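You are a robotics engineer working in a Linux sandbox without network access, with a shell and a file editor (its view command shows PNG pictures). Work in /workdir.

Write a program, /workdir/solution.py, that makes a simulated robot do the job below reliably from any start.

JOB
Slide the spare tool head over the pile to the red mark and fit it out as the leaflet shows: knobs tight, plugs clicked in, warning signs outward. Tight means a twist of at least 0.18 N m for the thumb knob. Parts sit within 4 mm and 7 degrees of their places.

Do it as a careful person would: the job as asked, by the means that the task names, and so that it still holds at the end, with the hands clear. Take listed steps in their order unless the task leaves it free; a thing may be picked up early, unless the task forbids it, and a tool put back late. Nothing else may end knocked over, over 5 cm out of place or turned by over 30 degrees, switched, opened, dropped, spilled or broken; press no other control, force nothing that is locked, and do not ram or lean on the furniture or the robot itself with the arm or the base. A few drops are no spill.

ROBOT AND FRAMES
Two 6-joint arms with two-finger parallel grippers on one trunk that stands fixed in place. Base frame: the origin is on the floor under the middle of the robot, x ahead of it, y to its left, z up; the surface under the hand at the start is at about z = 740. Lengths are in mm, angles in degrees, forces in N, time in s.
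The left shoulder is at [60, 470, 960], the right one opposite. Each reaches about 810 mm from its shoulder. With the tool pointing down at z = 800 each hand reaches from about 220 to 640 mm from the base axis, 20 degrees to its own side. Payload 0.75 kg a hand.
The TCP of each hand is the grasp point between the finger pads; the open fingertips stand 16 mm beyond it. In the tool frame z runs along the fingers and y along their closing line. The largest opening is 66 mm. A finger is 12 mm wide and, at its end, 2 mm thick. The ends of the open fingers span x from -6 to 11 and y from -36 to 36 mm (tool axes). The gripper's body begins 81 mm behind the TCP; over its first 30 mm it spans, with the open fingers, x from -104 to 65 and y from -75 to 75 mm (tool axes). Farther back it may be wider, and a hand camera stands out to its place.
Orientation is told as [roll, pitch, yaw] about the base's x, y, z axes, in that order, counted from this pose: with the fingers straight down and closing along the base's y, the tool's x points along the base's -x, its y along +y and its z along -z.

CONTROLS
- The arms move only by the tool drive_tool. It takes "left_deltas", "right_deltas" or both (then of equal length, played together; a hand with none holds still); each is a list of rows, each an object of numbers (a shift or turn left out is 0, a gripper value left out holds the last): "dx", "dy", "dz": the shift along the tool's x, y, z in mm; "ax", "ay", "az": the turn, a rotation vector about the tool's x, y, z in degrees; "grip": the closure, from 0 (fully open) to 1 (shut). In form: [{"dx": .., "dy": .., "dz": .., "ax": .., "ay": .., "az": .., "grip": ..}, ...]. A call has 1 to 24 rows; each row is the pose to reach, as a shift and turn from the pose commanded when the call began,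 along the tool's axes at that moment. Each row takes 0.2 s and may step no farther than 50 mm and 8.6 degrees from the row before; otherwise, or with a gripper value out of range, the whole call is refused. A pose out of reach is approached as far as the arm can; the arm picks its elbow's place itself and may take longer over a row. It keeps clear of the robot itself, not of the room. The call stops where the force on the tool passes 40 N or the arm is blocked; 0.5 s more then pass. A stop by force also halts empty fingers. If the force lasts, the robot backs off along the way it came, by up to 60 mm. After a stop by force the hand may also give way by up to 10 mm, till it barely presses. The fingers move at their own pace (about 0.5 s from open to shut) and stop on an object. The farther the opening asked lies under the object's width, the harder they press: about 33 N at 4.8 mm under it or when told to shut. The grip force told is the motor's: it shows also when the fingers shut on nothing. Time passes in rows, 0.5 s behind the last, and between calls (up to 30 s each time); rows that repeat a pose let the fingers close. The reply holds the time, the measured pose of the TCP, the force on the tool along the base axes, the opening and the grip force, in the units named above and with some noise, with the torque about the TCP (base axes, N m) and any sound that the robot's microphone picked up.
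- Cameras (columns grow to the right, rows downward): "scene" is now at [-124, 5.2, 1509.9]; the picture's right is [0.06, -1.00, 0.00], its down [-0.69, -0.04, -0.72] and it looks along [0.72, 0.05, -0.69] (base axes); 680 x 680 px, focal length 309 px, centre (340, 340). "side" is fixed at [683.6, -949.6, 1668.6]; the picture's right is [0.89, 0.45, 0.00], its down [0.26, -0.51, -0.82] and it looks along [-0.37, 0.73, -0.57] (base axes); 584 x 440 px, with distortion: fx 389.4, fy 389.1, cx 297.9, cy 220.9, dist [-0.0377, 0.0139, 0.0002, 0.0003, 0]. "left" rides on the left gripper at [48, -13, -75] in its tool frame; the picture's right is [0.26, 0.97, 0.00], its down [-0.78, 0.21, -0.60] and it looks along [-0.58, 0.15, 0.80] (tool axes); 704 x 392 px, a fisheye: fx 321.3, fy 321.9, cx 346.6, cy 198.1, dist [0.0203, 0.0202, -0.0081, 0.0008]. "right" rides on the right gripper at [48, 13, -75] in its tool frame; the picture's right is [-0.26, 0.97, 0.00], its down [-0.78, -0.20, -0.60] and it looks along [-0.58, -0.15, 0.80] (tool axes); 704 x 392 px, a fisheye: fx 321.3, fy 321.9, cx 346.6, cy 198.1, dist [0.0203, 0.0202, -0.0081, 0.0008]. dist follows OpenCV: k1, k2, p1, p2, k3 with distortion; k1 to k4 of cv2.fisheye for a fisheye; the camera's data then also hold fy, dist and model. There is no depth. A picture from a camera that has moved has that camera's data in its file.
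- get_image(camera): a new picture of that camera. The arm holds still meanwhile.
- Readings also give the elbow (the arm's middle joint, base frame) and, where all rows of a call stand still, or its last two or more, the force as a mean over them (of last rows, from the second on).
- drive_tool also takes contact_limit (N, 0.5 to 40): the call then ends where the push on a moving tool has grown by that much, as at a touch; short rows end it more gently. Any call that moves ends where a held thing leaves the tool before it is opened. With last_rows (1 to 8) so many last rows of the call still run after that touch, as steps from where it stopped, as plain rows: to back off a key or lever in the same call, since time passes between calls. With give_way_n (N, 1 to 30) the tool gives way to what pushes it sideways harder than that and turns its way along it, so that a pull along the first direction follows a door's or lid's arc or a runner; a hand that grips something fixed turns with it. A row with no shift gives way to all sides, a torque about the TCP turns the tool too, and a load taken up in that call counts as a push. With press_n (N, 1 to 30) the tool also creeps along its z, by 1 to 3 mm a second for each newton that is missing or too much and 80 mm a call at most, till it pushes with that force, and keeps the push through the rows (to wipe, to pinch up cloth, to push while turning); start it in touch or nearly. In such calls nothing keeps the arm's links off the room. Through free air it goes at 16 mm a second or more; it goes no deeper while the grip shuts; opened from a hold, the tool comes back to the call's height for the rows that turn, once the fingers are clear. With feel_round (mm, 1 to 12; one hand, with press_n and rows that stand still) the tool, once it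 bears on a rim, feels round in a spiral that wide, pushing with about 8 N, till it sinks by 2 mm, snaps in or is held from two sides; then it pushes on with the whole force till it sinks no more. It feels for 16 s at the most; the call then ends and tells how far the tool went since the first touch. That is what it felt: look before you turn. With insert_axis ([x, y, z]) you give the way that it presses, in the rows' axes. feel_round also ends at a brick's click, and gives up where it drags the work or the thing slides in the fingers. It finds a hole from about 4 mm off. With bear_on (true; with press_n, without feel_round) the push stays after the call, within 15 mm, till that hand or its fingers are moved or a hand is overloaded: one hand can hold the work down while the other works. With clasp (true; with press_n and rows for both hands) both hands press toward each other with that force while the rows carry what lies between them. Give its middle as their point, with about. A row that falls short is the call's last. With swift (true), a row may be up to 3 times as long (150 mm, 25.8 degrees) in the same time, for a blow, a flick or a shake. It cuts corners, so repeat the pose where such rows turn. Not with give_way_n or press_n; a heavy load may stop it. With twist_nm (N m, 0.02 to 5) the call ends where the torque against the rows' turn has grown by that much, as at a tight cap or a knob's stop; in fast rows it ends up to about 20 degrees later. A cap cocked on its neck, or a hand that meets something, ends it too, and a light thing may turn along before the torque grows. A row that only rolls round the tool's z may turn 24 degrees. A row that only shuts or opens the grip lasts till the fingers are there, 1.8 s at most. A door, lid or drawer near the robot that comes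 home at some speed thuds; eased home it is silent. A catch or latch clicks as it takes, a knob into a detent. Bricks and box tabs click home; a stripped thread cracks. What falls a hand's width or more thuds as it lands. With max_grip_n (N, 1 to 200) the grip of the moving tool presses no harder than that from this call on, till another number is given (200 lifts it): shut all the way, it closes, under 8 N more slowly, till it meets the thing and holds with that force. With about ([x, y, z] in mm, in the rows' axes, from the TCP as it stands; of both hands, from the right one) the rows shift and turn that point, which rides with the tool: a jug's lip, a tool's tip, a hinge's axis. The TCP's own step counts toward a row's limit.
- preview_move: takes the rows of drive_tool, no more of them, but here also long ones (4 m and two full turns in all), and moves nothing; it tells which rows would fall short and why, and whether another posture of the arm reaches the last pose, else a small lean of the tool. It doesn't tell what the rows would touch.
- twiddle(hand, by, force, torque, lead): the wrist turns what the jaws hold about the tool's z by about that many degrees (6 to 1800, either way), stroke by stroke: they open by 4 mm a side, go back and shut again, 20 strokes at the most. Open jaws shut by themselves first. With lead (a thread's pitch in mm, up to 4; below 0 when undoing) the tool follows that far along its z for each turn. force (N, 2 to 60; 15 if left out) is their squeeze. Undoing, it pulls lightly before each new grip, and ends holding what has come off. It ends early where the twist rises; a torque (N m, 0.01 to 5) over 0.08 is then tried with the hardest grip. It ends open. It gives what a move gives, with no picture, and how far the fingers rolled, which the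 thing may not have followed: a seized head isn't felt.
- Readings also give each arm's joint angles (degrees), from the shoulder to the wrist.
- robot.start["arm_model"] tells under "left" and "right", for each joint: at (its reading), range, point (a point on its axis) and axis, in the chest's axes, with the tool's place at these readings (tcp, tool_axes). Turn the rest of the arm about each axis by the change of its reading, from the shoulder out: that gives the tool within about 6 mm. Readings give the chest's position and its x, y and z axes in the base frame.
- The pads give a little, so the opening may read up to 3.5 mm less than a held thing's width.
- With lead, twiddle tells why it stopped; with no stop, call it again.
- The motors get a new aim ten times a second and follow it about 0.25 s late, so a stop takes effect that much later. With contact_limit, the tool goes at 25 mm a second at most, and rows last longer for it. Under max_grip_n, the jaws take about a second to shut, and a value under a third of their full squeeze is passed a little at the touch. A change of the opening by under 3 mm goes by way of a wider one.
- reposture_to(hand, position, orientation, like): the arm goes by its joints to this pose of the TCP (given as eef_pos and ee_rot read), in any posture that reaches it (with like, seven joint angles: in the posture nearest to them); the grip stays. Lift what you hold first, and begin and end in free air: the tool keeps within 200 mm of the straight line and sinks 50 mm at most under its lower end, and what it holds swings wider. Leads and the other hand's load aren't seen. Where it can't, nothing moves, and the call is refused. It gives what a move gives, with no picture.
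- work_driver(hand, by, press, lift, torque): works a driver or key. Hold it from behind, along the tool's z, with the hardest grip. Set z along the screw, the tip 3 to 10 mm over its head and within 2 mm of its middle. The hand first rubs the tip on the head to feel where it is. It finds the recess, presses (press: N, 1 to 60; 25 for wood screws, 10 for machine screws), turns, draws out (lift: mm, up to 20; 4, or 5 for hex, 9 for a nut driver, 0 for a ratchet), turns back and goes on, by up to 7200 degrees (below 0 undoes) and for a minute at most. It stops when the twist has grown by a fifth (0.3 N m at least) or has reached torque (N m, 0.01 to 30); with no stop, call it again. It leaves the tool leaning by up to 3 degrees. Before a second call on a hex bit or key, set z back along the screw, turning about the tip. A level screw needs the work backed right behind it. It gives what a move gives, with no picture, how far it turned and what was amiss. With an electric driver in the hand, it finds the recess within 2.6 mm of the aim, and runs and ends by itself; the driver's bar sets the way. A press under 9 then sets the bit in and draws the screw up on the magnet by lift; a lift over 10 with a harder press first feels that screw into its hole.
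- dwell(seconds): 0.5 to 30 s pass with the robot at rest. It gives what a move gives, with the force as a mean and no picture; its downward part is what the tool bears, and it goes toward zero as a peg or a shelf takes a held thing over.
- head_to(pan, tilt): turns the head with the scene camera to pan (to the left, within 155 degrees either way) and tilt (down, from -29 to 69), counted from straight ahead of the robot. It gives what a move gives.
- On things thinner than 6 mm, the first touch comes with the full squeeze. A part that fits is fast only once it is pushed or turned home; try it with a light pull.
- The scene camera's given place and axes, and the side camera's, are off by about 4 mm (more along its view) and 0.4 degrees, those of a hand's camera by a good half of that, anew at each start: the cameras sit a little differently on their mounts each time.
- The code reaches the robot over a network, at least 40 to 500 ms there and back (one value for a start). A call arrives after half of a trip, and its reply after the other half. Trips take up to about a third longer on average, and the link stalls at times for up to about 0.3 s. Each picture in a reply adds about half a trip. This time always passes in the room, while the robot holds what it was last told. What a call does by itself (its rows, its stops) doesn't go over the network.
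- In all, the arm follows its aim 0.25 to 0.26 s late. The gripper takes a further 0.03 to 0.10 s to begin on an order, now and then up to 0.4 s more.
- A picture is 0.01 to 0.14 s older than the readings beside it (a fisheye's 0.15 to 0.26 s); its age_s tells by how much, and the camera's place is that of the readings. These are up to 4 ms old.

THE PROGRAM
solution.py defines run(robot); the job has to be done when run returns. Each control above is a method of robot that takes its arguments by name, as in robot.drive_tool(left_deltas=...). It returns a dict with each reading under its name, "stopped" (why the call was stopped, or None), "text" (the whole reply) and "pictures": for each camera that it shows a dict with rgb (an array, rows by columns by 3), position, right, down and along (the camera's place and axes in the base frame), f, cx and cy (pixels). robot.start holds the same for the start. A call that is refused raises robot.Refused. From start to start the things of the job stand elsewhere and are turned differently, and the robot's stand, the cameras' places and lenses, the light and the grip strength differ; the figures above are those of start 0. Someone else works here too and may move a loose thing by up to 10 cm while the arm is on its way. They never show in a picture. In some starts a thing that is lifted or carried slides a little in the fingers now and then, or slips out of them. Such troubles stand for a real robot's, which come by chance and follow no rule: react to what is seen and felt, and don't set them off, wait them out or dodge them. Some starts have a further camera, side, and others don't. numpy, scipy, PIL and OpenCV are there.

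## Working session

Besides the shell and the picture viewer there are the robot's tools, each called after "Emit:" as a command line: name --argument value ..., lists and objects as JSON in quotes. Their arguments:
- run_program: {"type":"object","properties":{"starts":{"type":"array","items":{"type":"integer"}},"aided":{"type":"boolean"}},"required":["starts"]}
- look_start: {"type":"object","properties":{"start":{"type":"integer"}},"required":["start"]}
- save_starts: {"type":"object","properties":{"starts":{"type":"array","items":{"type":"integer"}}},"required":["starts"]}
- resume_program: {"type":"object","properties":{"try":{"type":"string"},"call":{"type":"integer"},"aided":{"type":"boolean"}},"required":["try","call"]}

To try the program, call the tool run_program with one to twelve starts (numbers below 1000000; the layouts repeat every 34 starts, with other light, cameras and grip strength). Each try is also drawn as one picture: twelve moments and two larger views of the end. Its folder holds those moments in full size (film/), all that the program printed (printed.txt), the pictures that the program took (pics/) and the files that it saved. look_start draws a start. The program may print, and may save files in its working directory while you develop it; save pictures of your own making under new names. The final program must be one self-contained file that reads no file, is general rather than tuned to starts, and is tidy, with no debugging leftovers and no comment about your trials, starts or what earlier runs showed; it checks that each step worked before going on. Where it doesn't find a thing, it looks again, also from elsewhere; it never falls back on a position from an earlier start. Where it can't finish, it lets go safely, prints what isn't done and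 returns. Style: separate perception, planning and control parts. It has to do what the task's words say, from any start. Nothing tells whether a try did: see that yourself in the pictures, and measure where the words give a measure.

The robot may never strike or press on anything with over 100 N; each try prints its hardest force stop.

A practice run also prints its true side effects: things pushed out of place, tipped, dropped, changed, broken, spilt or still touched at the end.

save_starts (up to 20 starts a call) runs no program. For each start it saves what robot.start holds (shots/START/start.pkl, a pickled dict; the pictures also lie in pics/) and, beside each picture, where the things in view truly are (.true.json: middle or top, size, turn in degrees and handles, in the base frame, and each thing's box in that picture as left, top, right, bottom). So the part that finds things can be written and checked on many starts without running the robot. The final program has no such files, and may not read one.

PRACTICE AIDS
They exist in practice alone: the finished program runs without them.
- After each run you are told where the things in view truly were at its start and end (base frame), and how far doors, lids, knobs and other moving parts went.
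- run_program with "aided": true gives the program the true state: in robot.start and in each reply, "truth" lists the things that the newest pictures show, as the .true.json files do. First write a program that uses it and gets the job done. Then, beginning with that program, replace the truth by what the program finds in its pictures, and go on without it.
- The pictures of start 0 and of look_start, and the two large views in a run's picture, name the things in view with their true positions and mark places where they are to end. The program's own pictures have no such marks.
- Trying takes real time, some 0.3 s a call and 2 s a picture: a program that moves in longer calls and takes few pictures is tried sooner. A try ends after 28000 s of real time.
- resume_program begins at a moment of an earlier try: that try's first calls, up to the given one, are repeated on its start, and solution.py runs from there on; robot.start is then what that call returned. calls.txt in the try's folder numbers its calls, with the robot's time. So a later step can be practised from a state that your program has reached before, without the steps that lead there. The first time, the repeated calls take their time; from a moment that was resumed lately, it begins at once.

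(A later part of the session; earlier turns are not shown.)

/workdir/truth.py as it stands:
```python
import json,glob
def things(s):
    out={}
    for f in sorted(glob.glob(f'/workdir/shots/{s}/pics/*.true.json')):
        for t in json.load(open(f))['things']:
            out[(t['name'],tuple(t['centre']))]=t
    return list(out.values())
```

Emit:
run_program --starts '[0]'

```text
start 0: the program ran to its end; ended at 12 s after 15 calls; force stops 0; side effects: none; picture: runs/002_start0/film.png
truly, at the start (base frame, mm): lifting sucker middle [757.0, 316.0, 777.0], turned -130.0 degrees; forwarding sucker middle [457.0, 593.0, 777.0], turned -115.0 degrees; sheet separator middle [640.0, -42.0, 774.0], turned 159.0 degrees; rear guide middle [495.0, -190.0, 777.0], turned -90.0 degrees; lifting sucker middle [618.0, 409.0, 777.0], turned 89.0 degrees; forwarding sucker middle [429.0, 327.0, 777.0], turned -104.0 degrees; sheet separator middle [332.0, -364.0, 774.0], turned 14.0 degrees; rear guide middle [495.0, -280.0, 777.0], turned -90.0 degrees; sucker guard middle [565.0, -235.0, 764.0], turned -90.0 degrees; blower nozzle middle [340.0, 171.0, 763.0], turned -76.0 degrees; thumb knob middle [672.0, -200.0, 754.0], turned -36.0 degrees; blower nozzle middle [648.0, 225.0, 763.0], turned 153.0 degrees; thumb knob middle [322.0, -118.0, 754.0], turned 168.0 degrees; vacuum valve middle [353.0, 83.0, 761.0], turned 22.0 degrees; spare tool head middle [489.0, 121.0, 836.0], slid to 0.0 (shut 0.0, open 40.0)
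truly, at the end (base frame, mm): lifting sucker middle [757.0, 316.0, 777.0], turned -130.0 degrees; forwarding sucker middle [457.0, 593.0, 777.0], turned -115.0 degrees; sheet separator middle [640.0, -42.0, 774.0], turned 159.0 degrees; rear guide middle [495.0, -190.0, 777.0], turned -90.0 degrees; lifting sucker middle [618.0, 409.0, 777.0], turned 89.0 degrees; forwarding sucker middle [429.0, 327.0, 777.0], turned -104.0 degrees; sheet separator middle [332.0, -364.0, 774.0], turned 14.0 degrees; rear guide middle [495.0, -280.0, 777.0], turned -90.0 degrees; sucker guard middle [565.0, -235.0, 764.0], turned -90.0 degrees; blower nozzle middle [340.0, 171.0, 763.0], turned -76.0 degrees; thumb knob middle [672.0, -200.0, 754.0], turned -36.0 degrees; blower nozzle middle [648.0, 225.0, 763.0], turned 153.0 degrees; thumb knob middle [322.0, -118.0, 754.0], turned 168.0 degrees; vacuum valve middle [353.0, 83.0, 761.0], turned 22.0 degrees; spare tool head middle [489.0, 121.0, 836.0], slid to 0.0 (shut 0.0, open 40.0); leaflet middle [799.0, 56.0, 873.0], turned -89.0 degrees
truly, parts that move: spare tool head slides from 0 (shut) to 40 (open) mm: 0 at the start, 0 to 0 on the way, 0 at the end
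/workdir/runs/002_start0 ['.link', 'solution.py', 'printed.txt', 'pics'] 3.13.15 (main, Aug  5 2026, 12:25:43) [GCC 15.3.0] 2 ['Refused', 'start']
cmd [ 330. -400. 1050.] got [331.8, -397.6, 1049.5] [0.1, 0.7, 0.3] None [] 0.78
time_s: 2.0
left_eef_pos: [331.8, 124.7, 1002.0]
left_ee_rot: [0.5, 0.4, 0.0]
left_wrist_force: [-2.6, 4.0, -2.4]
left_moment: [-0.18, -0.3, -0.03]
left_width: 65.9
left_finger_force: 0.0
left_joint angles: [51.8, 16.6, 0.0, 78.9, 0.1, 85.1, 51.7]
left_elbow: [148.2, 357.9, 1230.1]
right_eef_pos: [331.8, -397.6, 1049.5]
right_ee_rot: [0.1, 0.7, 0.3]
right_wrist_force: [11.2, 3.6, 6.0]
right_moment: [-0.15, 0.28, 0.01]
right_width: 65.9
right_finger_force: 0.0
right_joint angles: [14.7, -14.2, 0.0, 107.3, 0.3, 87.6, 14.3]
right_elbow: [45.1, -474.0, 1265.0]
right joints allow a turn about the tool's z of: [160.0, -180.0]
chest position: [0.0, 0.0, 960.0]
chest axes: [[1.0, 0.0, 0.0], [0.0, 1.0, 0.0], [0.0, 0.0, 1.0]]
head pan, tilt: [3.6, 43.8]
cmd [ 560.   80. 1000.] got [536.2, 80.9, 1003.8] [-0.7, -18.0, -13.4] None [] 0.71
0.97
cmd [ 660.  140. 1010.] got [550.3, 93.5, 1003.6] [-0.7, -18.8, -13.3] None [] 0.41
0.96
cmd [ 660.   40. 1010.] got [550.5, 93.3, 1003.7] [-0.8, -18.8, -13.4] None [] 0.39
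0.79
cmd [ 650.  -40. 1010.] got [551.1, 92.7, 1003.4] [-0.9, -19.0, -13.3] None [] 0.33
0.74
cmd [640. 140. 960.] got [528.2, 271.0, 939.7] [-0.6, -17.0, -13.5] None [] 0.66
0.91
cmd [640.  40. 960.] got [530.8, 177.7, 957.1] [-1.1, -18.8, -13.3] None [] 0.46
0.93
cmd [640. -40. 960.] got [531.0, 100.0, 954.5] [-1.0, -18.7, -13.4] None [] 0.42
0.77
taken ['stopped', 'text', 'taken', 'pictures']
```

```bash
cd /workdir; ls runs/002_start0 runs/002_start0/*/; cat runs/002_start0/calls.txt | cut -c1-200
```

```text
runs/002_start0:
calls.txt
film
film.png
pics
printed.txt
solution.py

runs/002_start0/film/:
00_0s.png
01_0s.png
02_5s.png
03_5s.png
04_5s.png
05_5s.png
06_11s.png
07_11s.png
08_11s.png
09_11s.png
10_12s.png
11_12s.png

runs/002_start0/pics/:
000_left.json
000_left.png
000_right.json
000_right.png
000_scene.json
000_scene.png
000_side.json
000_side.png
003_left.json
003_left.png
006_left.json
006_left.png
008_left.json
008_left.png
010_left.json
010_left.png
012_left.json
012_left.png
015_left.json
015_left.png
017_left.json
017_left.png
1 2.0 s drive_tool
2 4.1 s drive_tool
3 4.2 s get_image
4 5.2 s drive_tool
5 5.3 s get_image
6 6.2 s drive_tool
7 6.3 s get_image
8 7.2 s drive_tool
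9 7.3 s get_image
10 9.2 s drive_tool
11 9.4 s get_image
12 10.7 s drive_tool
13 10.8 s get_image
14 11.9 s drive_tool
15 12.1 s get_image
```

View /workdir/runs/002_start0/film.png

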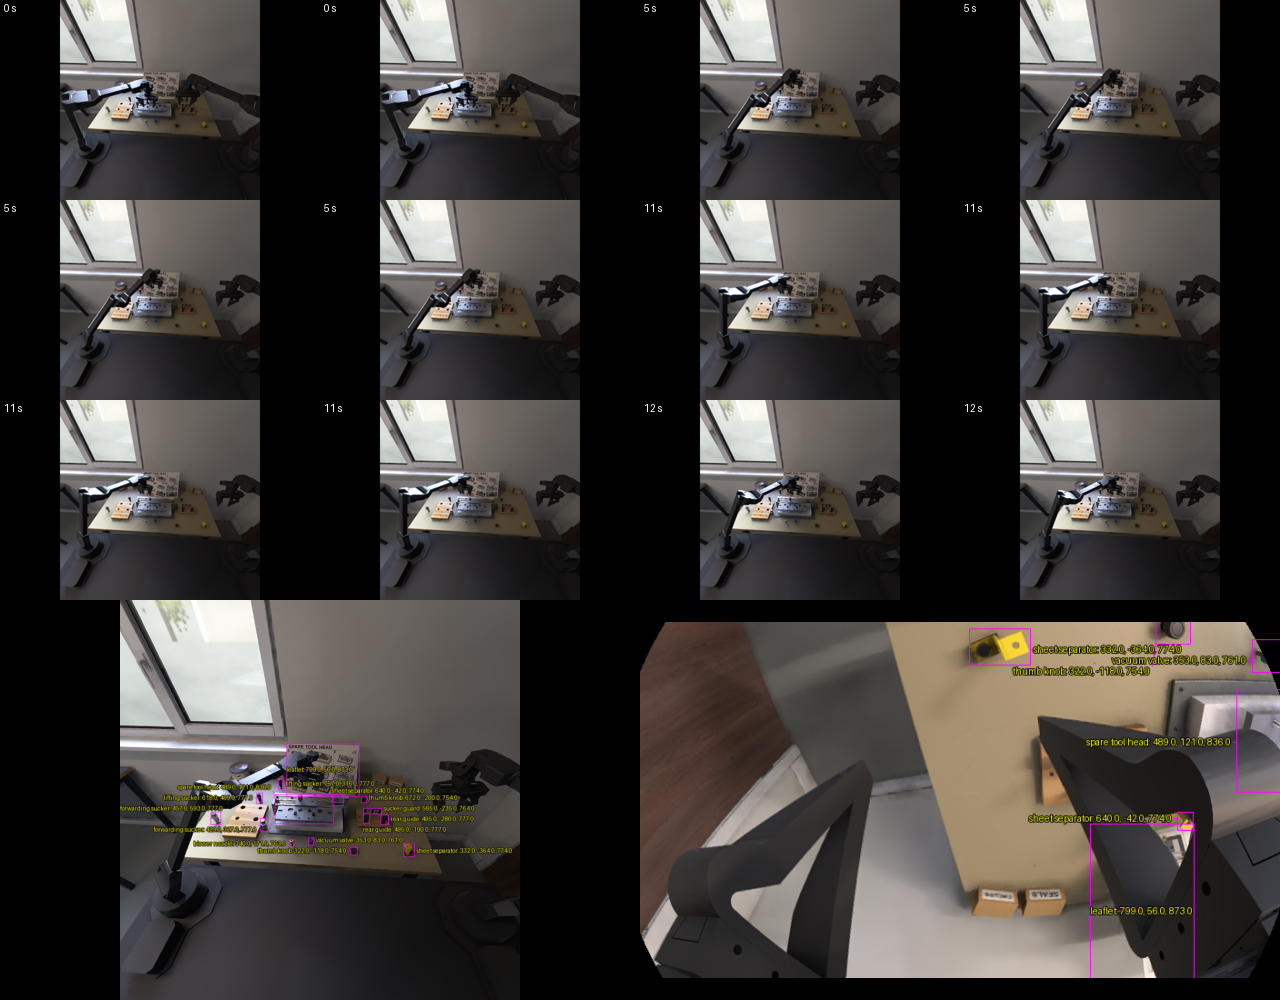

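```bash
cd /workdir; python3 - <<'E'
import cv2,numpy as np
ims=[cv2.imread(f'runs/002_start0/pics/{k}_left.png')[::-1,::-1] for k in ('003','017')]
cv2.imwrite('v/a.png',cv2.resize(np.vstack(ims),None,fx=1.7,fy=1.7,interpolation=cv2.INTER_CUBIC))
E
```

```text
(no output)
```

View /workdir/v/a.png

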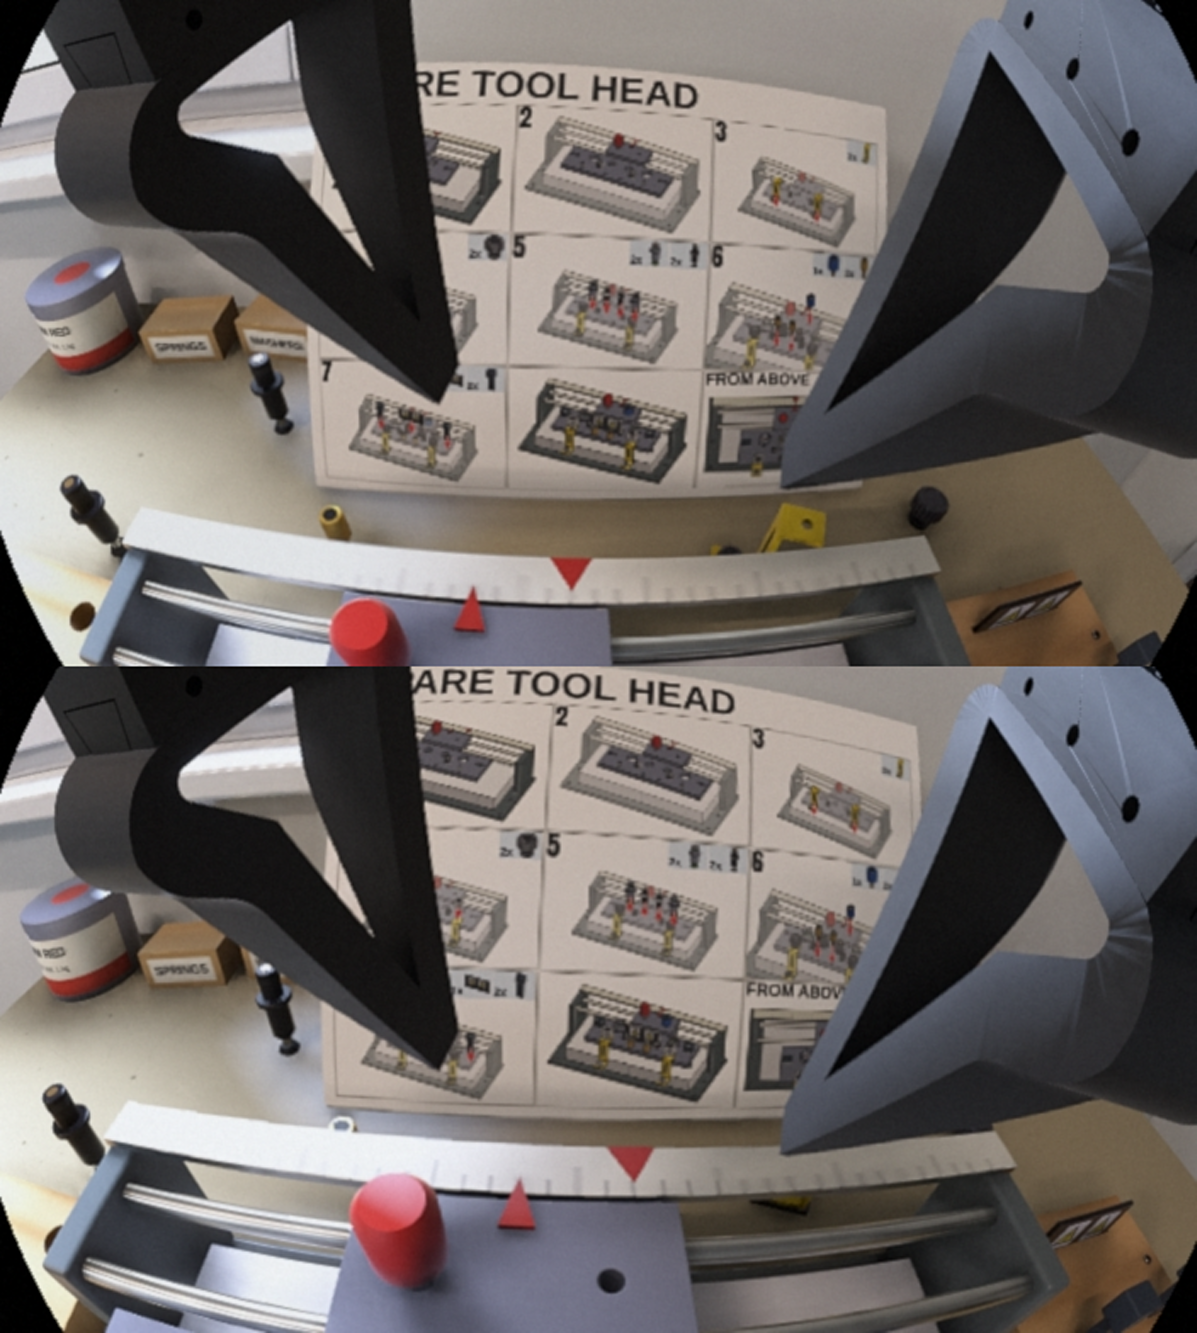

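```bash
cd /workdir; python3 - <<'E'
import pickle,numpy as np
from truth import *
for s in range(20):
    d=pickle.load(open(f'/workdir/shots/{s}/start.pkl','rb'))
    m=d['arm_model']['left'];P=np.array(m['point'])
    T=things(s); h=[t for t in T if t['name']=='spare tool head'][0]['centre']
    far=[]
    for t in T:
        c=np.array(t['centre'][:2]); dl=np.linalg.norm(c-[60,470]); dr=np.linalg.norm(c-[60,-470])
        if min(dl,dr)>590 and t['name']!='leaflet': far.append((''.join(w[0] for w in t['name'].split()),int(dl),int(dr)))
    print(s,d.get('chest position'),P[1],np.array(d['arm_model']['right']['point'])[1],np.linalg.norm(P[3]-P[1]).round(1),np.linalg.norm(P[5]-P[3]).round(1),np.linalg.norm(m['tcp']-P[5]).round(1),h[:2],far, {c:p['rgb'].shape[:2]+(p['f'],) for c,p in d['pictures'].items() if c in('scene','left')})
E
```

```text
0 [0.0, 0.0, 960.0] [ 60. 470.   0.] [  60. -470.    0.] 305.8 300.0 199.7 [489.0, 121.0] [('ls', 713, 1050), ('ss', 773, 720), ('tk', 907, 668), ('bn', 637, 910)] {'scene': (680, 680, 309.0), 'left': (392, 704, 321.3)}
1 [0.0, -0.0, 960.2] [ 60. 470.   0.] [  60. -470.    0.] 305.9 299.9 199.7 [539.0, -29.0] [('ls', 748, 925), ('fs', 637, 861), ('bn', 645, 1022), ('sth', 691, 651)] {'scene': (680, 680, 519.6), 'left': (392, 704, 321.3)}
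2 [-0.1, 0.1, 960.0] [ 60. 470.   0.] [  60. -470.    0.] 305.9 300.0 199.7 [489.0, 21.0] [('fs', 626, 853), ('fs', 620, 918), ('tk', 1039, 682), ('sth', 621, 652)] {'scene': (680, 680, 490.8), 'left': (392, 704, 321.3)}
3 [0.0, -0.1, 959.9] [ 60. 470.   0.] [  60. -470.    0.] 305.9 300.0 199.8 [489.0, 121.0] [('ss', 892, 605), ('bn', 690, 984), ('bn', 624, 979)] {'scene': (680, 680, 269.0), 'left': (392, 704, 321.3)}
4 [0.1, 0.1, 959.9] [ 60. 470.   0.] [  60. -470.    0.] 305.9 300.0 199.7 [539.0, -29.0] [('fs', 737, 786), ('fs', 689, 868), ('sth', 691, 651)] {'scene': (680, 680, 392.2), 'left': (392, 704, 321.3)}
5 [0.1, -0.1, 960.0] [ 60. 470.   0.] [  60. -470.    0.] 305.8 300.0 199.7 [489.0, 71.0] [('vv', 635, 1150)] {'scene': (680, 680, 587.0), 'left': (392, 704, 321.3)}
6 [0.2, 0.1, 960.0] [ 60. 470.   0.] [  60. -470.    0.] 305.9 300.0 199.7 [439.0, 21.0] [('fs', 645, 939)] {'scene': (680, 680, 308.1), 'left': (392, 704, 321.3)}
7 [-0.1, -0.0, 960.0] [ 60. 470.   0.] [  60. -470.    0.] 305.8 300.0 199.8 [539.0, 21.0] [('fs', 705, 898), ('ss', 862, 707), ('ls', 611, 995), ('bn', 604, 1079), ('tk', 922, 695), ('sth', 656, 685)] {'scene': (680, 680, 549.5), 'left': (392, 704, 321.3)}
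8 [-0.0, -0.1, 959.9] [ 60. 470.   0.] [  60. -470.    0.] 305.9 300.0 199.7 [489.0, -179.0] [('ls', 635, 862), ('tk', 1020, 604)] {'scene': (680, 680, 507.4), 'left': (392, 704, 321.3)}
9 [-0.0, -0.1, 960.2] [ 60. 470.   0.] [  60. -470.    0.] 305.9 300.0 199.7 [489.0, 21.0] [('ss', 1014, 590), ('sth', 621, 652)] {'scene': (680, 680, 452.2), 'left': (392, 704, 321.3)}
10 [-0.2, -0.1, 959.9] [ 60. 470.   0.] [  60. -470.    0.] 305.9 300.0 199.7 [489.0, 21.0] [('sth', 621, 652)] {'scene': (680, 680, 439.9), 'left': (392, 704, 321.3)}
11 [0.1, -0.0, 960.2] [ 60. 470.   0.] [  60. -470.    0.] 305.9 300.0 199.7 [589.0, 71.0] [('ls', 708, 1001), ('sg', 967, 632), ('bn', 690, 1196), ('bn', 734, 925), ('sth', 662, 756)] {'scene': (680, 680, 488.1), 'left': (392, 704, 321.3)}
12 [0.1, 0.1, 959.9] [ 60. 470.   0.] [  60. -470.    0.] 305.8 300.0 199.7 [589.0, 71.0] [('fs', 746, 872), ('sg', 967, 632), ('vv', 711, 999), ('sth', 662, 756)] {'scene': (680, 680, 384.3), 'left': (392, 704, 321.3)}
13 [0.1, 0.0, 960.2] [ 60. 470.   0.] [  60. -470.    0.] 305.8 300.1 199.7 [489.0, -29.0] [('vv', 617, 854), ('sth', 658, 615)] {'scene': (680, 680, 337.5), 'left': (392, 704, 321.3)}
14 [0.0, -0.1, 960.0] [ 60. 470.   0.] [  60. -470.    0.] 305.8 299.9 199.7 [489.0, 121.0] [('fs', 622, 1042), ('bn', 602, 907), ('tk', 880, 620), ('vv', 613, 1122)] {'scene': (680, 680, 463.2), 'left': (392, 704, 321.3)}
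15 [-0.0, -0.1, 960.2] [ 60. 470.   0.] [  60. -470.    0.] 305.8 300.0 199.7 [489.0, -79.0] [('ls', 595, 948)] {'scene': (680, 680, 529.4), 'left': (392, 704, 321.3)}
16 [0.1, 0.1, 960.1] [ 60. 470.   0.] [  60. -470.    0.] 305.9 299.9 199.7 [489.0, -29.0] [('fs', 651, 1032), ('vv', 660, 991), ('sth', 658, 615)] {'scene': (680, 680, 270.7), 'left': (392, 704, 321.3)}
17 [0.1, 0.1, 960.0] [ 60. 470.   0.] [  60. -470.    0.] 305.9 300.0 199.7 [489.0, 21.0] [('ss', 944, 614), ('sth', 621, 652)] {'scene': (680, 680, 543.1), 'left': (392, 704, 321.3)}
18 [0.0, 0.0, 960.0] [ 60. 470.   0.] [  60. -470.    0.] 305.8 300.1 199.8 [489.0, 21.0] [('fs', 674, 994), ('sth', 621, 652)] {'scene': (680, 680, 345.7), 'left': (392, 704, 321.3)}
19 [0.1, 0.0, 960.1] [ 60. 470.   0.] [  60. -470.    0.] 305.8 300.0 199.7 [489.0, -79.0] [('fs', 693, 856)] {'scene': (680, 680, 304.3), 'left': (392, 704, 321.3)}
```

```bash
cd /workdir; cat > xlib.py <<'E'
"""exploration helpers"""
import numpy as np, pickle, time, os, sys, json
from scipy.spatial.transform import Rotation as Ro
R0=np.diag([-1.,1,-1])
def rot(rpy): return Ro.from_euler('xyz',rpy,degrees=True).as_matrix()@R0
def rpy(R): return Ro.from_matrix(R@R0).as_euler('xyz',degrees=True)
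def rv(v): return Ro.from_rotvec(np.array(v,float),degrees=True).as_matrix()
def Rz(a): return rv([0,0,a])
def Ry(a): return rv([0,a,0])
def Rx(a): return rv([a,0,0])
SH={'left':np.array([60.,470,960]),'right':np.array([60.,-470,960])}
L1=np.hypot(300,60); A1=np.degrees(np.arctan2(60,300)); L2=300.; L3=199.7
def fk(side,q):
    sg=1 if side=='right' else -1
    R=Rz(sg*q[0])@Ry(q[1]); e=SH[side]+R@[60,0,300]
    R=R@Ry(q[3]); w=e+R@[0,0,300]
    R=R@Rz(sg*q[4])@Ry(q[5])@Rz(sg*q[6])
    return w+R@[0,0,L3],R
def ik(side,p,R):
    sg=1 if side=='right' else -1
    w=np.array(p)-L3*R[:,2]-SH[side]
    d=np.linalg.norm(w)
    if d>L1+L2: return None
    az=np.degrees(np.arctan2(w[1],w[0]))
    el=np.degrees(np.arctan2(np.hypot(w[0],w[1]),w[2]))
    a=np.degrees(np.arccos((L1*L1+d*d-L2*L2)/(2*L1*d))); b=180-np.degrees(np.arccos((L1*L1+L2*L2-d*d)/(2*L1*L2)))
    q1=el-a-A1; q3=b+A1
    M=(Rz(az)@Ry(q1+q3)).T@R
    e=Ro.from_matrix(M).as_euler('ZYZ',degrees=True)
    return np.array([sg*az,q1,0,q3,sg*e[0],e[1],sg*e[2]])
def azim(side,p): return np.degrees(np.arctan2(p[1]-SH[side][1],p[0]-SH[side][0]))
def ori(az,tilt,spin=0):
    "tool leaning outward by tilt toward azimuth az, rolled by spin"
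    return Rz(az)@Ry(-tilt)@Rz(spin)@R0
def wd(side,p,R): return np.linalg.norm(np.array(p)-L3*R[:,2]-SH[side])
class Arm:
    def __init__(s,robot,name):
        s.r=robot; s.n=name; s.last=robot.start; s.sync(); s.log=[]
    def meas(s): return np.array(s.last[s.n+'_eef_pos'],float),rot(s.last[s.n+'_ee_rot'])
    def sync(s): s.p,s.R=s.meas()
    def show(s,tag=''):
        l=s.last;n=s.n;p,R=s.meas()
        print(tag,n[0],'t',l['time_s'],'cmd',s.p.round(1),'err',(p-s.p).round(1),Ro.from_matrix(R@s.R.T).as_rotvec(degrees=True).round(1),'F',l[n+'_wrist_force'],'w',l[n+'_width'],l[n+'_finger_force'],l['stopped'] or '')
    def go(s,p,R=None,step=40,grip=None,hold=0,quiet=False,**kw):
        p=np.array(p,float); R=s.R if R is None else R
        if wd(s.n,p,R)>603: print('OUT OF REACH',p,wd(s.n,p,R)); return
        while True:
            d=s.R.T@(p-s.p); w=Ro.from_matrix(s.R.T@R).as_rotvec(degrees=True)
            n=int(max(1,np.ceil(np.linalg.norm(d)/step),np.ceil(np.linalg.norm(w)/8)))
            m=min(n,24-hold)
            rows=[dict(zip(('dx','dy','dz','ax','ay','az'),map(float,np.r_[d,w]*(i+1)/n))) for i in range(m)]
            rows+=[dict(rows[-1]) for _ in range(hold)]
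            if grip is not None:
                for r in rows: r['grip']=float(grip)
            s.last=s.r.drive_tool(**{s.n+'_deltas':rows},**kw)
            s.p=s.p+s.R@d*m/n; s.R=s.R@Ro.from_rotvec(w*m/n,degrees=True).as_matrix()
            if not quiet: s.show()
            if s.last['stopped']: s.sync(); break
            if m==n: break
    def pic(s,tag,cam=None):
        r=s.r.get_image(camera=cam or s.n); P=r['pictures'][cam or s.n]
        os.makedirs('cap',exist_ok=True)
        pickle.dump(dict(pic=P,state={k:v for k,v in s.last.items() if k!='pictures'},truth=r.get('truth'),side=s.n),open(f'cap/{tag}.pkl','wb'))
        import cv2; cv2.imwrite(f'cap/{tag}.png',P['rgb'][::-1,::-1,::-1] if 'dist' in P and P.get('model')=='fisheye' else P['rgb'][:,:,::-1])
        return P
E
python3 - <<'E'
from xlib import *
for s in (0,1,2):
    d=pickle.load(open(f'/workdir/shots/{s}/start.pkl','rb'))
    for n in ('left','right'):
        q=d['arm_model'][n]['at']; p,R=fk(n,q); print(p.round(1),d[n+'_eef_pos'],rpy(R).round(1),d[n+'_ee_rot'],ik(n,p,R).round(1))
E
cat > solution.py <<'E'
import sys; sys.path.insert(0,'/workdir')
from xlib import *
def run(robot):
    L=Arm(robot,'left'); Rr=Arm(robot,'right')
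    C=np.array([725,-84,873.]); nrm=np.array([-.81,0,.59]); up=np.array([.59,0,.81])
    L.go([330,420,1050],rot([0,0,0]))
    A=Rr
    A.go([400,-200,1100],ori(40,20,60))
    A.go([450,-200,1130],ori(35,60,160))
    print(A.last['text'])
    k=0
    for v in (95,0,-90):
        for u in (-130,0,130):
            c=C+up*v+[0,u,0]
            for dist in range(115,300,5):
                az=azim('right',c)*0.6
                R=ori(az,78 if v>-50 else 70,165)
                al=R@np.array([-.58,-.15,.8])
                cam=c-al*dist
                p=cam-R@[48,13,-75]
                tips=[p+R@[0,y,16] for y in(-36,36)]
                if wd('right',p,R)<597 and min((t-C)@nrm for t in tips)>30 and min(t[2] for t in tips)>915: break
            print(dist)
            A.go(p,R); A.pic(f'leaf{k}'); k+=1
E
```

```text
[ 331.9  124.6 1001.6] [331.8, 124.8, 1001.8] [ 0.5  0.4 -0.1] [0.5, 0.4, 0.0] [51.8 16.6  0.  78.9  0.  85.1 51.7]
[ 324.1 -142.2 1049.2] [324.1, -142.4, 1049.2] [-0.5  0.5  0.1] [-0.5, 0.5, 0.0] [51.1 12.5  0.  75.7  0.1 92.5 51. ]
[ 282.2   67.6 1054.6] [282.1, 68.1, 1054.8] [ 0.7  0.4 -0.1] [0.7, 0.3, 0.0] [61.1 21.2  0.  61.8  0.  97.7 61. ]
[ 359.2 -214.8 1044.3] [358.8, -215.0, 1044.1] [-0.5  0.5  0.1] [-0.5, 0.4, 0.1] [40.5  6.9  0.  84.3 -0.1 89.4 40.4]
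[ 322.   725.  1071.3] [321.7, 724.7, 1071.3] [-1.4  1.5  0. ] [-1.4, 1.4, 0.1] [-44.2   2.5   0.   84.9  -0.1  94.6 -44.2]
[ 326.  -139.4 1035.9] [325.5, -139.5, 1035.8] [-0.6  0.4  0. ] [-0.5, 0.4, 0.0] [51.2 13.2  0.  77.4 -0.  90.1 51.2]
```

Emit:
run_program --starts '[18]'

```text
start 18: the program ran to its end; ended at 30 s after 21 calls; force stops 2, the hardest at 49 N; side effects: none; picture: runs/003_start18/film.png
truly, at the start (base frame, mm): lifting sucker middle [418.0, 214.0, 777.0], turned -82.0 degrees; forwarding sucker middle [708.0, 284.0, 777.0], turned 103.0 degrees; sheet separator middle [356.0, -193.0, 774.0], turned 100.0 degrees; rear guide middle [495.0, -290.0, 777.0], turned -90.0 degrees; lifting sucker middle [543.0, 525.0, 777.0], turned 133.0 degrees; forwarding sucker middle [311.0, 329.0, 777.0], turned 104.0 degrees; sheet separator middle [323.0, -45.0, 774.0], turned -151.0 degrees; rear guide middle [495.0, -380.0, 777.0], turned -90.0 degrees; sucker guard middle [565.0, -335.0, 764.0], turned -90.0 degrees; blower nozzle middle [316.0, 48.0, 763.0], turned -108.0 degrees; thumb knob middle [396.0, -285.0, 754.0], turned 180.0 degrees; blower nozzle middle [282.0, 386.0, 763.0], turned -151.0 degrees; thumb knob middle [312.0, -249.0, 754.0], turned -26.0 degrees; vacuum valve middle [293.0, 155.0, 761.0], turned 78.0 degrees; spare tool head middle [489.0, 21.0, 836.0], slid to 0.0 (shut 0.0, open 40.0); leaflet middle [725.0, -84.0, 873.0], turned -89.0 degrees
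truly, at the end (base frame, mm): lifting sucker middle [418.0, 214.0, 777.0], turned -82.0 degrees; forwarding sucker middle [708.0, 284.0, 777.0], turned 103.0 degrees; sheet separator middle [356.0, -193.0, 774.0], turned 100.0 degrees; rear guide middle [495.0, -290.0, 777.0], turned -90.0 degrees; lifting sucker middle [543.0, 525.0, 777.0], turned 133.0 degrees; forwarding sucker middle [311.0, 329.0, 777.0], turned 104.0 degrees; sheet separator middle [323.0, -45.0, 774.0], turned -151.0 degrees; rear guide middle [495.0, -380.0, 777.0], turned -90.0 degrees; blower nozzle middle [316.0, 48.0, 763.0], turned -108.0 degrees; thumb knob middle [396.0, -285.0, 754.0], turned 180.0 degrees; blower nozzle middle [282.0, 386.0, 763.0], turned -151.0 degrees; thumb knob middle [312.0, -249.0, 754.0], turned -26.0 degrees; vacuum valve middle [293.0, 155.0, 761.0], turned 78.0 degrees; leaflet middle [725.0, -84.0, 873.0], turned -89.0 degrees; spare tool head middle [489.0, 21.0, 836.0], slid to 0.0 (shut 0.0, open 40.0); pack of washers middle [875.0, 255.0, 760.0], turned -95.0 degrees
truly, parts that move: spare tool head slides from 0 (shut) to 40 (open) mm: 0 at the start, 0 to 0 on the way, 0 at the end
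 l t 2.5 cmd [ 330.  420. 1050.] err [ 3.3 -3.  -2.2] [-0.5  0.2 -0.2] F [11.6, -1.9, 4.5] w 65.9 0.1 
 r t 5.9 cmd [ 400. -200. 1100.] err [-2.5 -0.8  5.5] [ 0.5 -0.5 -0. ] F [0.8, 1.6, 5.1] w 65.9 0.1 
 r t 9.3 cmd [ 450. -200. 1130.] err [ 1.7  2.3 -9.4] [-0.8  1.5  0.2] F [9.8, 8.6, 4.4] w 65.9 0.1 
time_s: 9.3
left_eef_pos: [332.0, 419.3, 1047.0]
left_ee_rot: [-0.6, 0.4, 0.0]
left_wrist_force: [8.4, -1.9, 1.3]
left_moment: [0.06, -0.13, 0.04]
left_width: 65.9
left_finger_force: 0.0
left_joint angles: [10.1, -15.3, 0.0, 108.8, 0.7, 86.8, 10.0]
left_elbow: [38.0, 474.2, 1265.1]
right_eef_pos: [451.7, -197.7, 1120.6]
right_ee_rot: [-29.3, 53.0, -179.8]
right_wrist_force: [9.8, 8.6, 4.4]
right_moment: [-0.27, 0.25, 0.0]
right_width: 65.9
right_finger_force: 0.1
right_joint angles: [34.6, -9.4, 0.0, 107.1, 1.3, 23.9, -161.4]
right_elbow: [67.8, -463.9, 1266.1]
right joints allow a turn about the tool's z of: [330.0, -10.0]
chest position: [0.0, 0.0, 960.0]
chest axes: [[1.0, 0.0, 0.0], [0.0, 1.0, 0.0], [0.0, 0.0, 1.0]]
155
 r t 12.5 cmd [ 746.  -242.5  997.1] err [-2.4  3.  -3.9] [0.2 0.9 0.4] F [-13.3, -2.5, 5.6] w 65.9 0.0 
160
 r t 14.6 cmd [ 745.9 -117.9 1000.5] err [-0.4 -1.3 -1.6] [0.1 0.3 0.1] F [-11.3, -8.3, 7.2] w 65.9 0.1 
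260
 r t 16.6 cmd [ 696.6  -42.5 1068.1] err [  1.6   0.6 -16.6] [-0.4  1.2 -0.1] F [-7.3, -9.5, -2.1] w 65.9 0.2 
170
 r t 19.2 cmd [ 681.5 -249.5  930.3] err [ -0.9   4.4 -22.9] [-0.1  2.5  0.3] F [14.7, 6.3, -6.2] w 65.9 0.0 
170
 r t 21.3 cmd [ 685.1 -123.5  930.3] err [ -0.5 -50.6   1.3] [-4.8  0.  -0.8] F [-0.2, 0.0, 7.5] w 65.9 0.1 stopped in row 4 (right hand): the force on the tool passed its limit at 49 N (the readings are from after the stop); the commanded pose is now the measured one
175
 r t 22.9 cmd [6.859e+02 8.000e-01 9.337e+02] err [  -2.4 -162.3   -0.5] [-4.7  0.  -5. ] F [12.9, 10.2, 3.0] w 65.9 0.0 stopped in row 2 (right hand): the force on the tool passed its limit at 44 N (the readings are from after the stop); the commanded pose is now the measured one
260
 r t 24.9 cmd [ 593.4 -286.2  932.6] err [ 2.  -5.3 -8.6] [-1.5  0.7 -0.5] F [11.5, 6.0, -5.7] w 65.9 0.0 
260
 r t 27.0 cmd [ 601.  -163.7  932.6] err [  0.5 -12.8   6. ] [-1.2 -0.9 -0.7] F [-11.0, -7.2, 1.8] w 65.9 0.1 
260
 r t 29.1 cmd [607.8 -39.3 932.6] err [  1.9 -12.9   1.2] [-1.6 -0.9 -0.6] F [-11.4, -8.7, 3.8] w 65.9 0.1
```

```bash
cd /workdir; python3 - <<'E'
import cv2,numpy as np
ims=[cv2.imread(f'runs/003_start18/cap/leaf{k}.png')[::-1,::-1] for k in (0,1,2,3,4,5)]
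cv2.imwrite('v/a.png',np.vstack([np.hstack(ims[i:i+2]) for i in (0,2,4)]))
E
```

```text
(no output)
```

View /workdir/v/a.png

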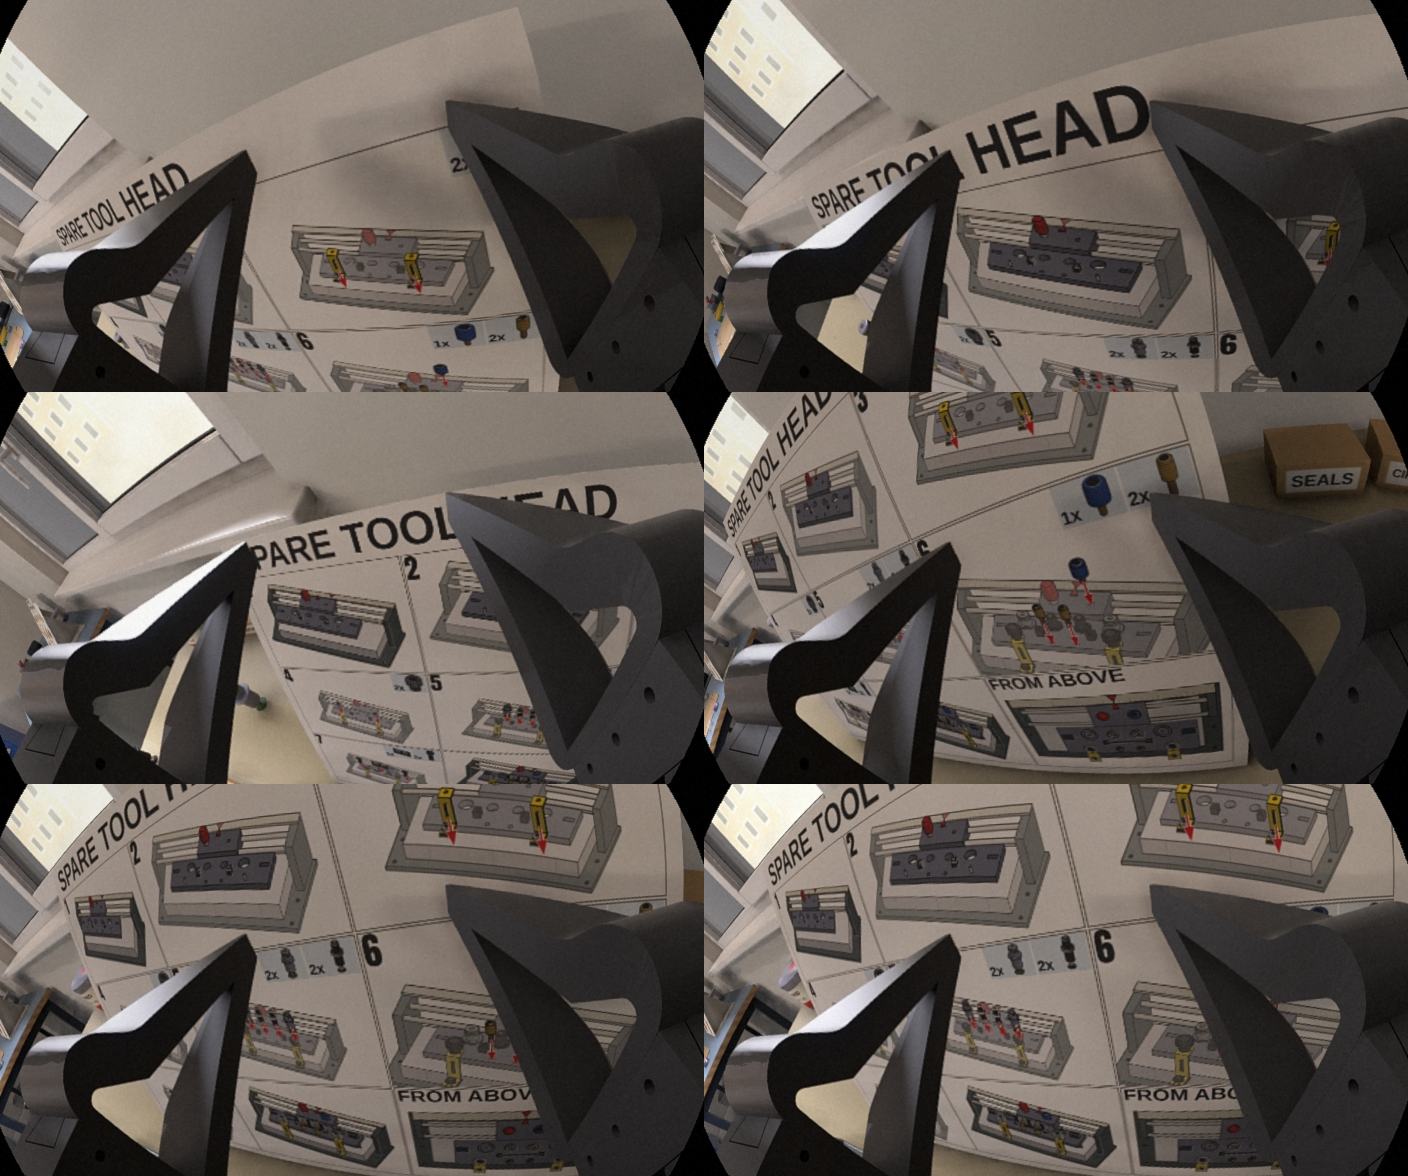

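```bash
cd /workdir; python3 - <<'E'
import cv2,numpy as np
def c(k,x0,y0,x1,y1,s):
    im=cv2.imread(f'runs/003_start18/cap/leaf{k}.png')[::-1,::-1][y0:y1,x0:x1]
    im=np.clip(im*1.6,0,255).astype('uint8')
    return cv2.resize(im,None,fx=s,fy=s,interpolation=cv2.INTER_CUBIC)
cv2.imwrite('v/a.png',np.vstack([c(3,240,150,560,385,4),c(4,340,0,660,120,4)]))
E
```

```text
(no output)
```

View /workdir/v/a.png

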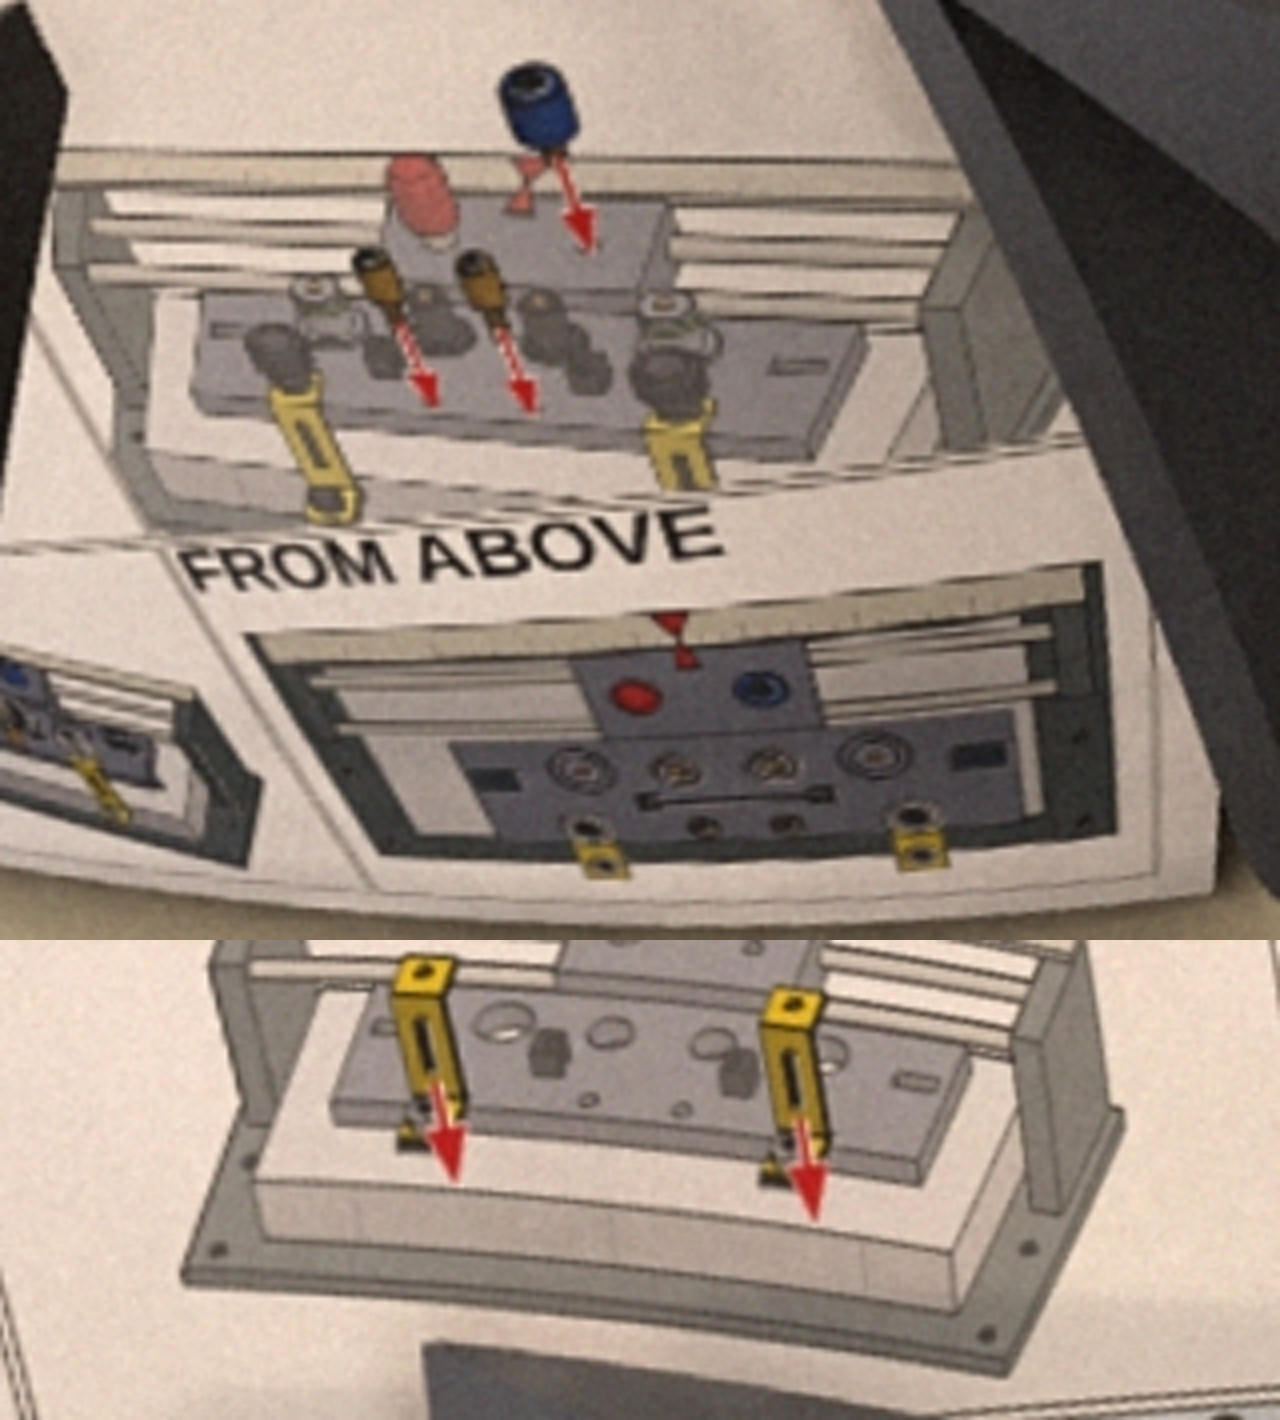

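```bash
cd /workdir; cat >> xlib.py <<'E'
CAM={'left':(np.array([48,-13,-75.]),np.array([-.58,.15,.8])),'right':(np.array([48,13,-75.]),np.array([-.58,-.15,.8]))}
def lookpose(side,target,R,dist,mix=0.5):
    "TCP place that puts target at dist from the camera, on the line between its axis and the TCP"
    c,a=CAM[side]; t=-c/np.linalg.norm(c); d=a*(1-mix)+t*mix; d/=np.linalg.norm(d)
    return np.array(target)-R@(c+d*dist)
def lowest(p,R):
    pts=[[0,y,16] for y in(-36,36)]+[[x,y,z] for x in(-104,65) for y in(-75,75) for z in(-81,-111)]
    return min((p+R@q)[2] for q in pts)
E
cat > solution.py <<'E'
import sys; sys.path.insert(0,'/workdir')
from xlib import *
def run(robot):
    L=Arm(robot,'left'); Rr=Arm(robot,'right')
    Rr.go([330,-450,1050],rot([0,0,0]))
    H=np.array([439,21,836.])
    k=0
    def view(A,tag,t,R,d,minz,mix=0.7):
        for dd in range(d,400,5):
            p=lookpose(A.n,t,R,dd,mix)
            if lowest(p,R)>minz and wd(A.n,p,R)<598: break
        else: print('skip',tag); return
        A.go(p,R); A.pic(tag)
    A=L
    for (tilt,az,spin) in [(-25,-40,40),(0,-15,0),(-30,-40,0)]:
        for y in (90,0,-90):
            view(A,f'h{k}',H+[-5,y,0],ori(az,tilt,spin),190,915,mix=1); k+=1
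    for y in (-90,0,90):
        view(A,f'h{k}',H+[-20,y,0],ori(-15,10,0),140,860,mix=.5); k+=1
    A.go([350,200,1000],ori(-20,0,0))
    # parts
    for nm,c in [('fs',(271,203,777)),('ls',(268,38,777)),('bn',(303,-14,763)),('vv',(522,226,752)),('ls2',(517,438,777))]:
        az=azim('left',c)
        for j,(tilt,sp) in enumerate([(-15,0),(10,0),(30,0)]):
            R=ori(az,tilt,sp)
            view(A,f'{nm}{j}',np.array(c,float),R,140,835 if nm not in('vv',) else 900,mix=.8)
        A.go(A.p+[0,0,100])
    A.go([330,450,1050],rot([0,0,0]))
    A=Rr
    for nm,c in [('ss',(432,-484,774)),('rg',(445,-380,777)),('sg',(515,-335,764)),('tk',(313,-225,754))]:
        az=azim('right',c)
        for j,(tilt,sp,da) in enumerate([(-25,0,0),(10,0,0),(25,0,0),(10,0,50),(10,0,-50),(0,0,100)]):
            R=ori(az+da,tilt,sp)
            view(A,f'{nm}{j}',np.array(c,float),R,135,825 if nm!='tk' else 790,mix=.8)
        A.go(A.p+[0,0,100])
    A.go([350,-200,1020],ori(30,0,0))
    for (tilt,az,spin) in [(-15,40,-40),(0,30,0),(10,70,0)]:
        for y in (-90,0,90):
            view(A,f'h{k}',H+[-5,y,0],ori(az,tilt,spin),190,915,mix=1); k+=1
    A.go([350,-200,1020],ori(30,0,0))
    A.go([330,-450,1050],rot([0,0,0]))
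    A=L
    A.go([450,100,1000],ori(-30,30,0))
    for j,y in enumerate((90,30,-30)):
        for i,x in enumerate((560,600)):
            A.go([x,y,925],ori(-20,42,0)); A.pic(f'leaf{j}{i}')
E
```

```text
(no output)
```

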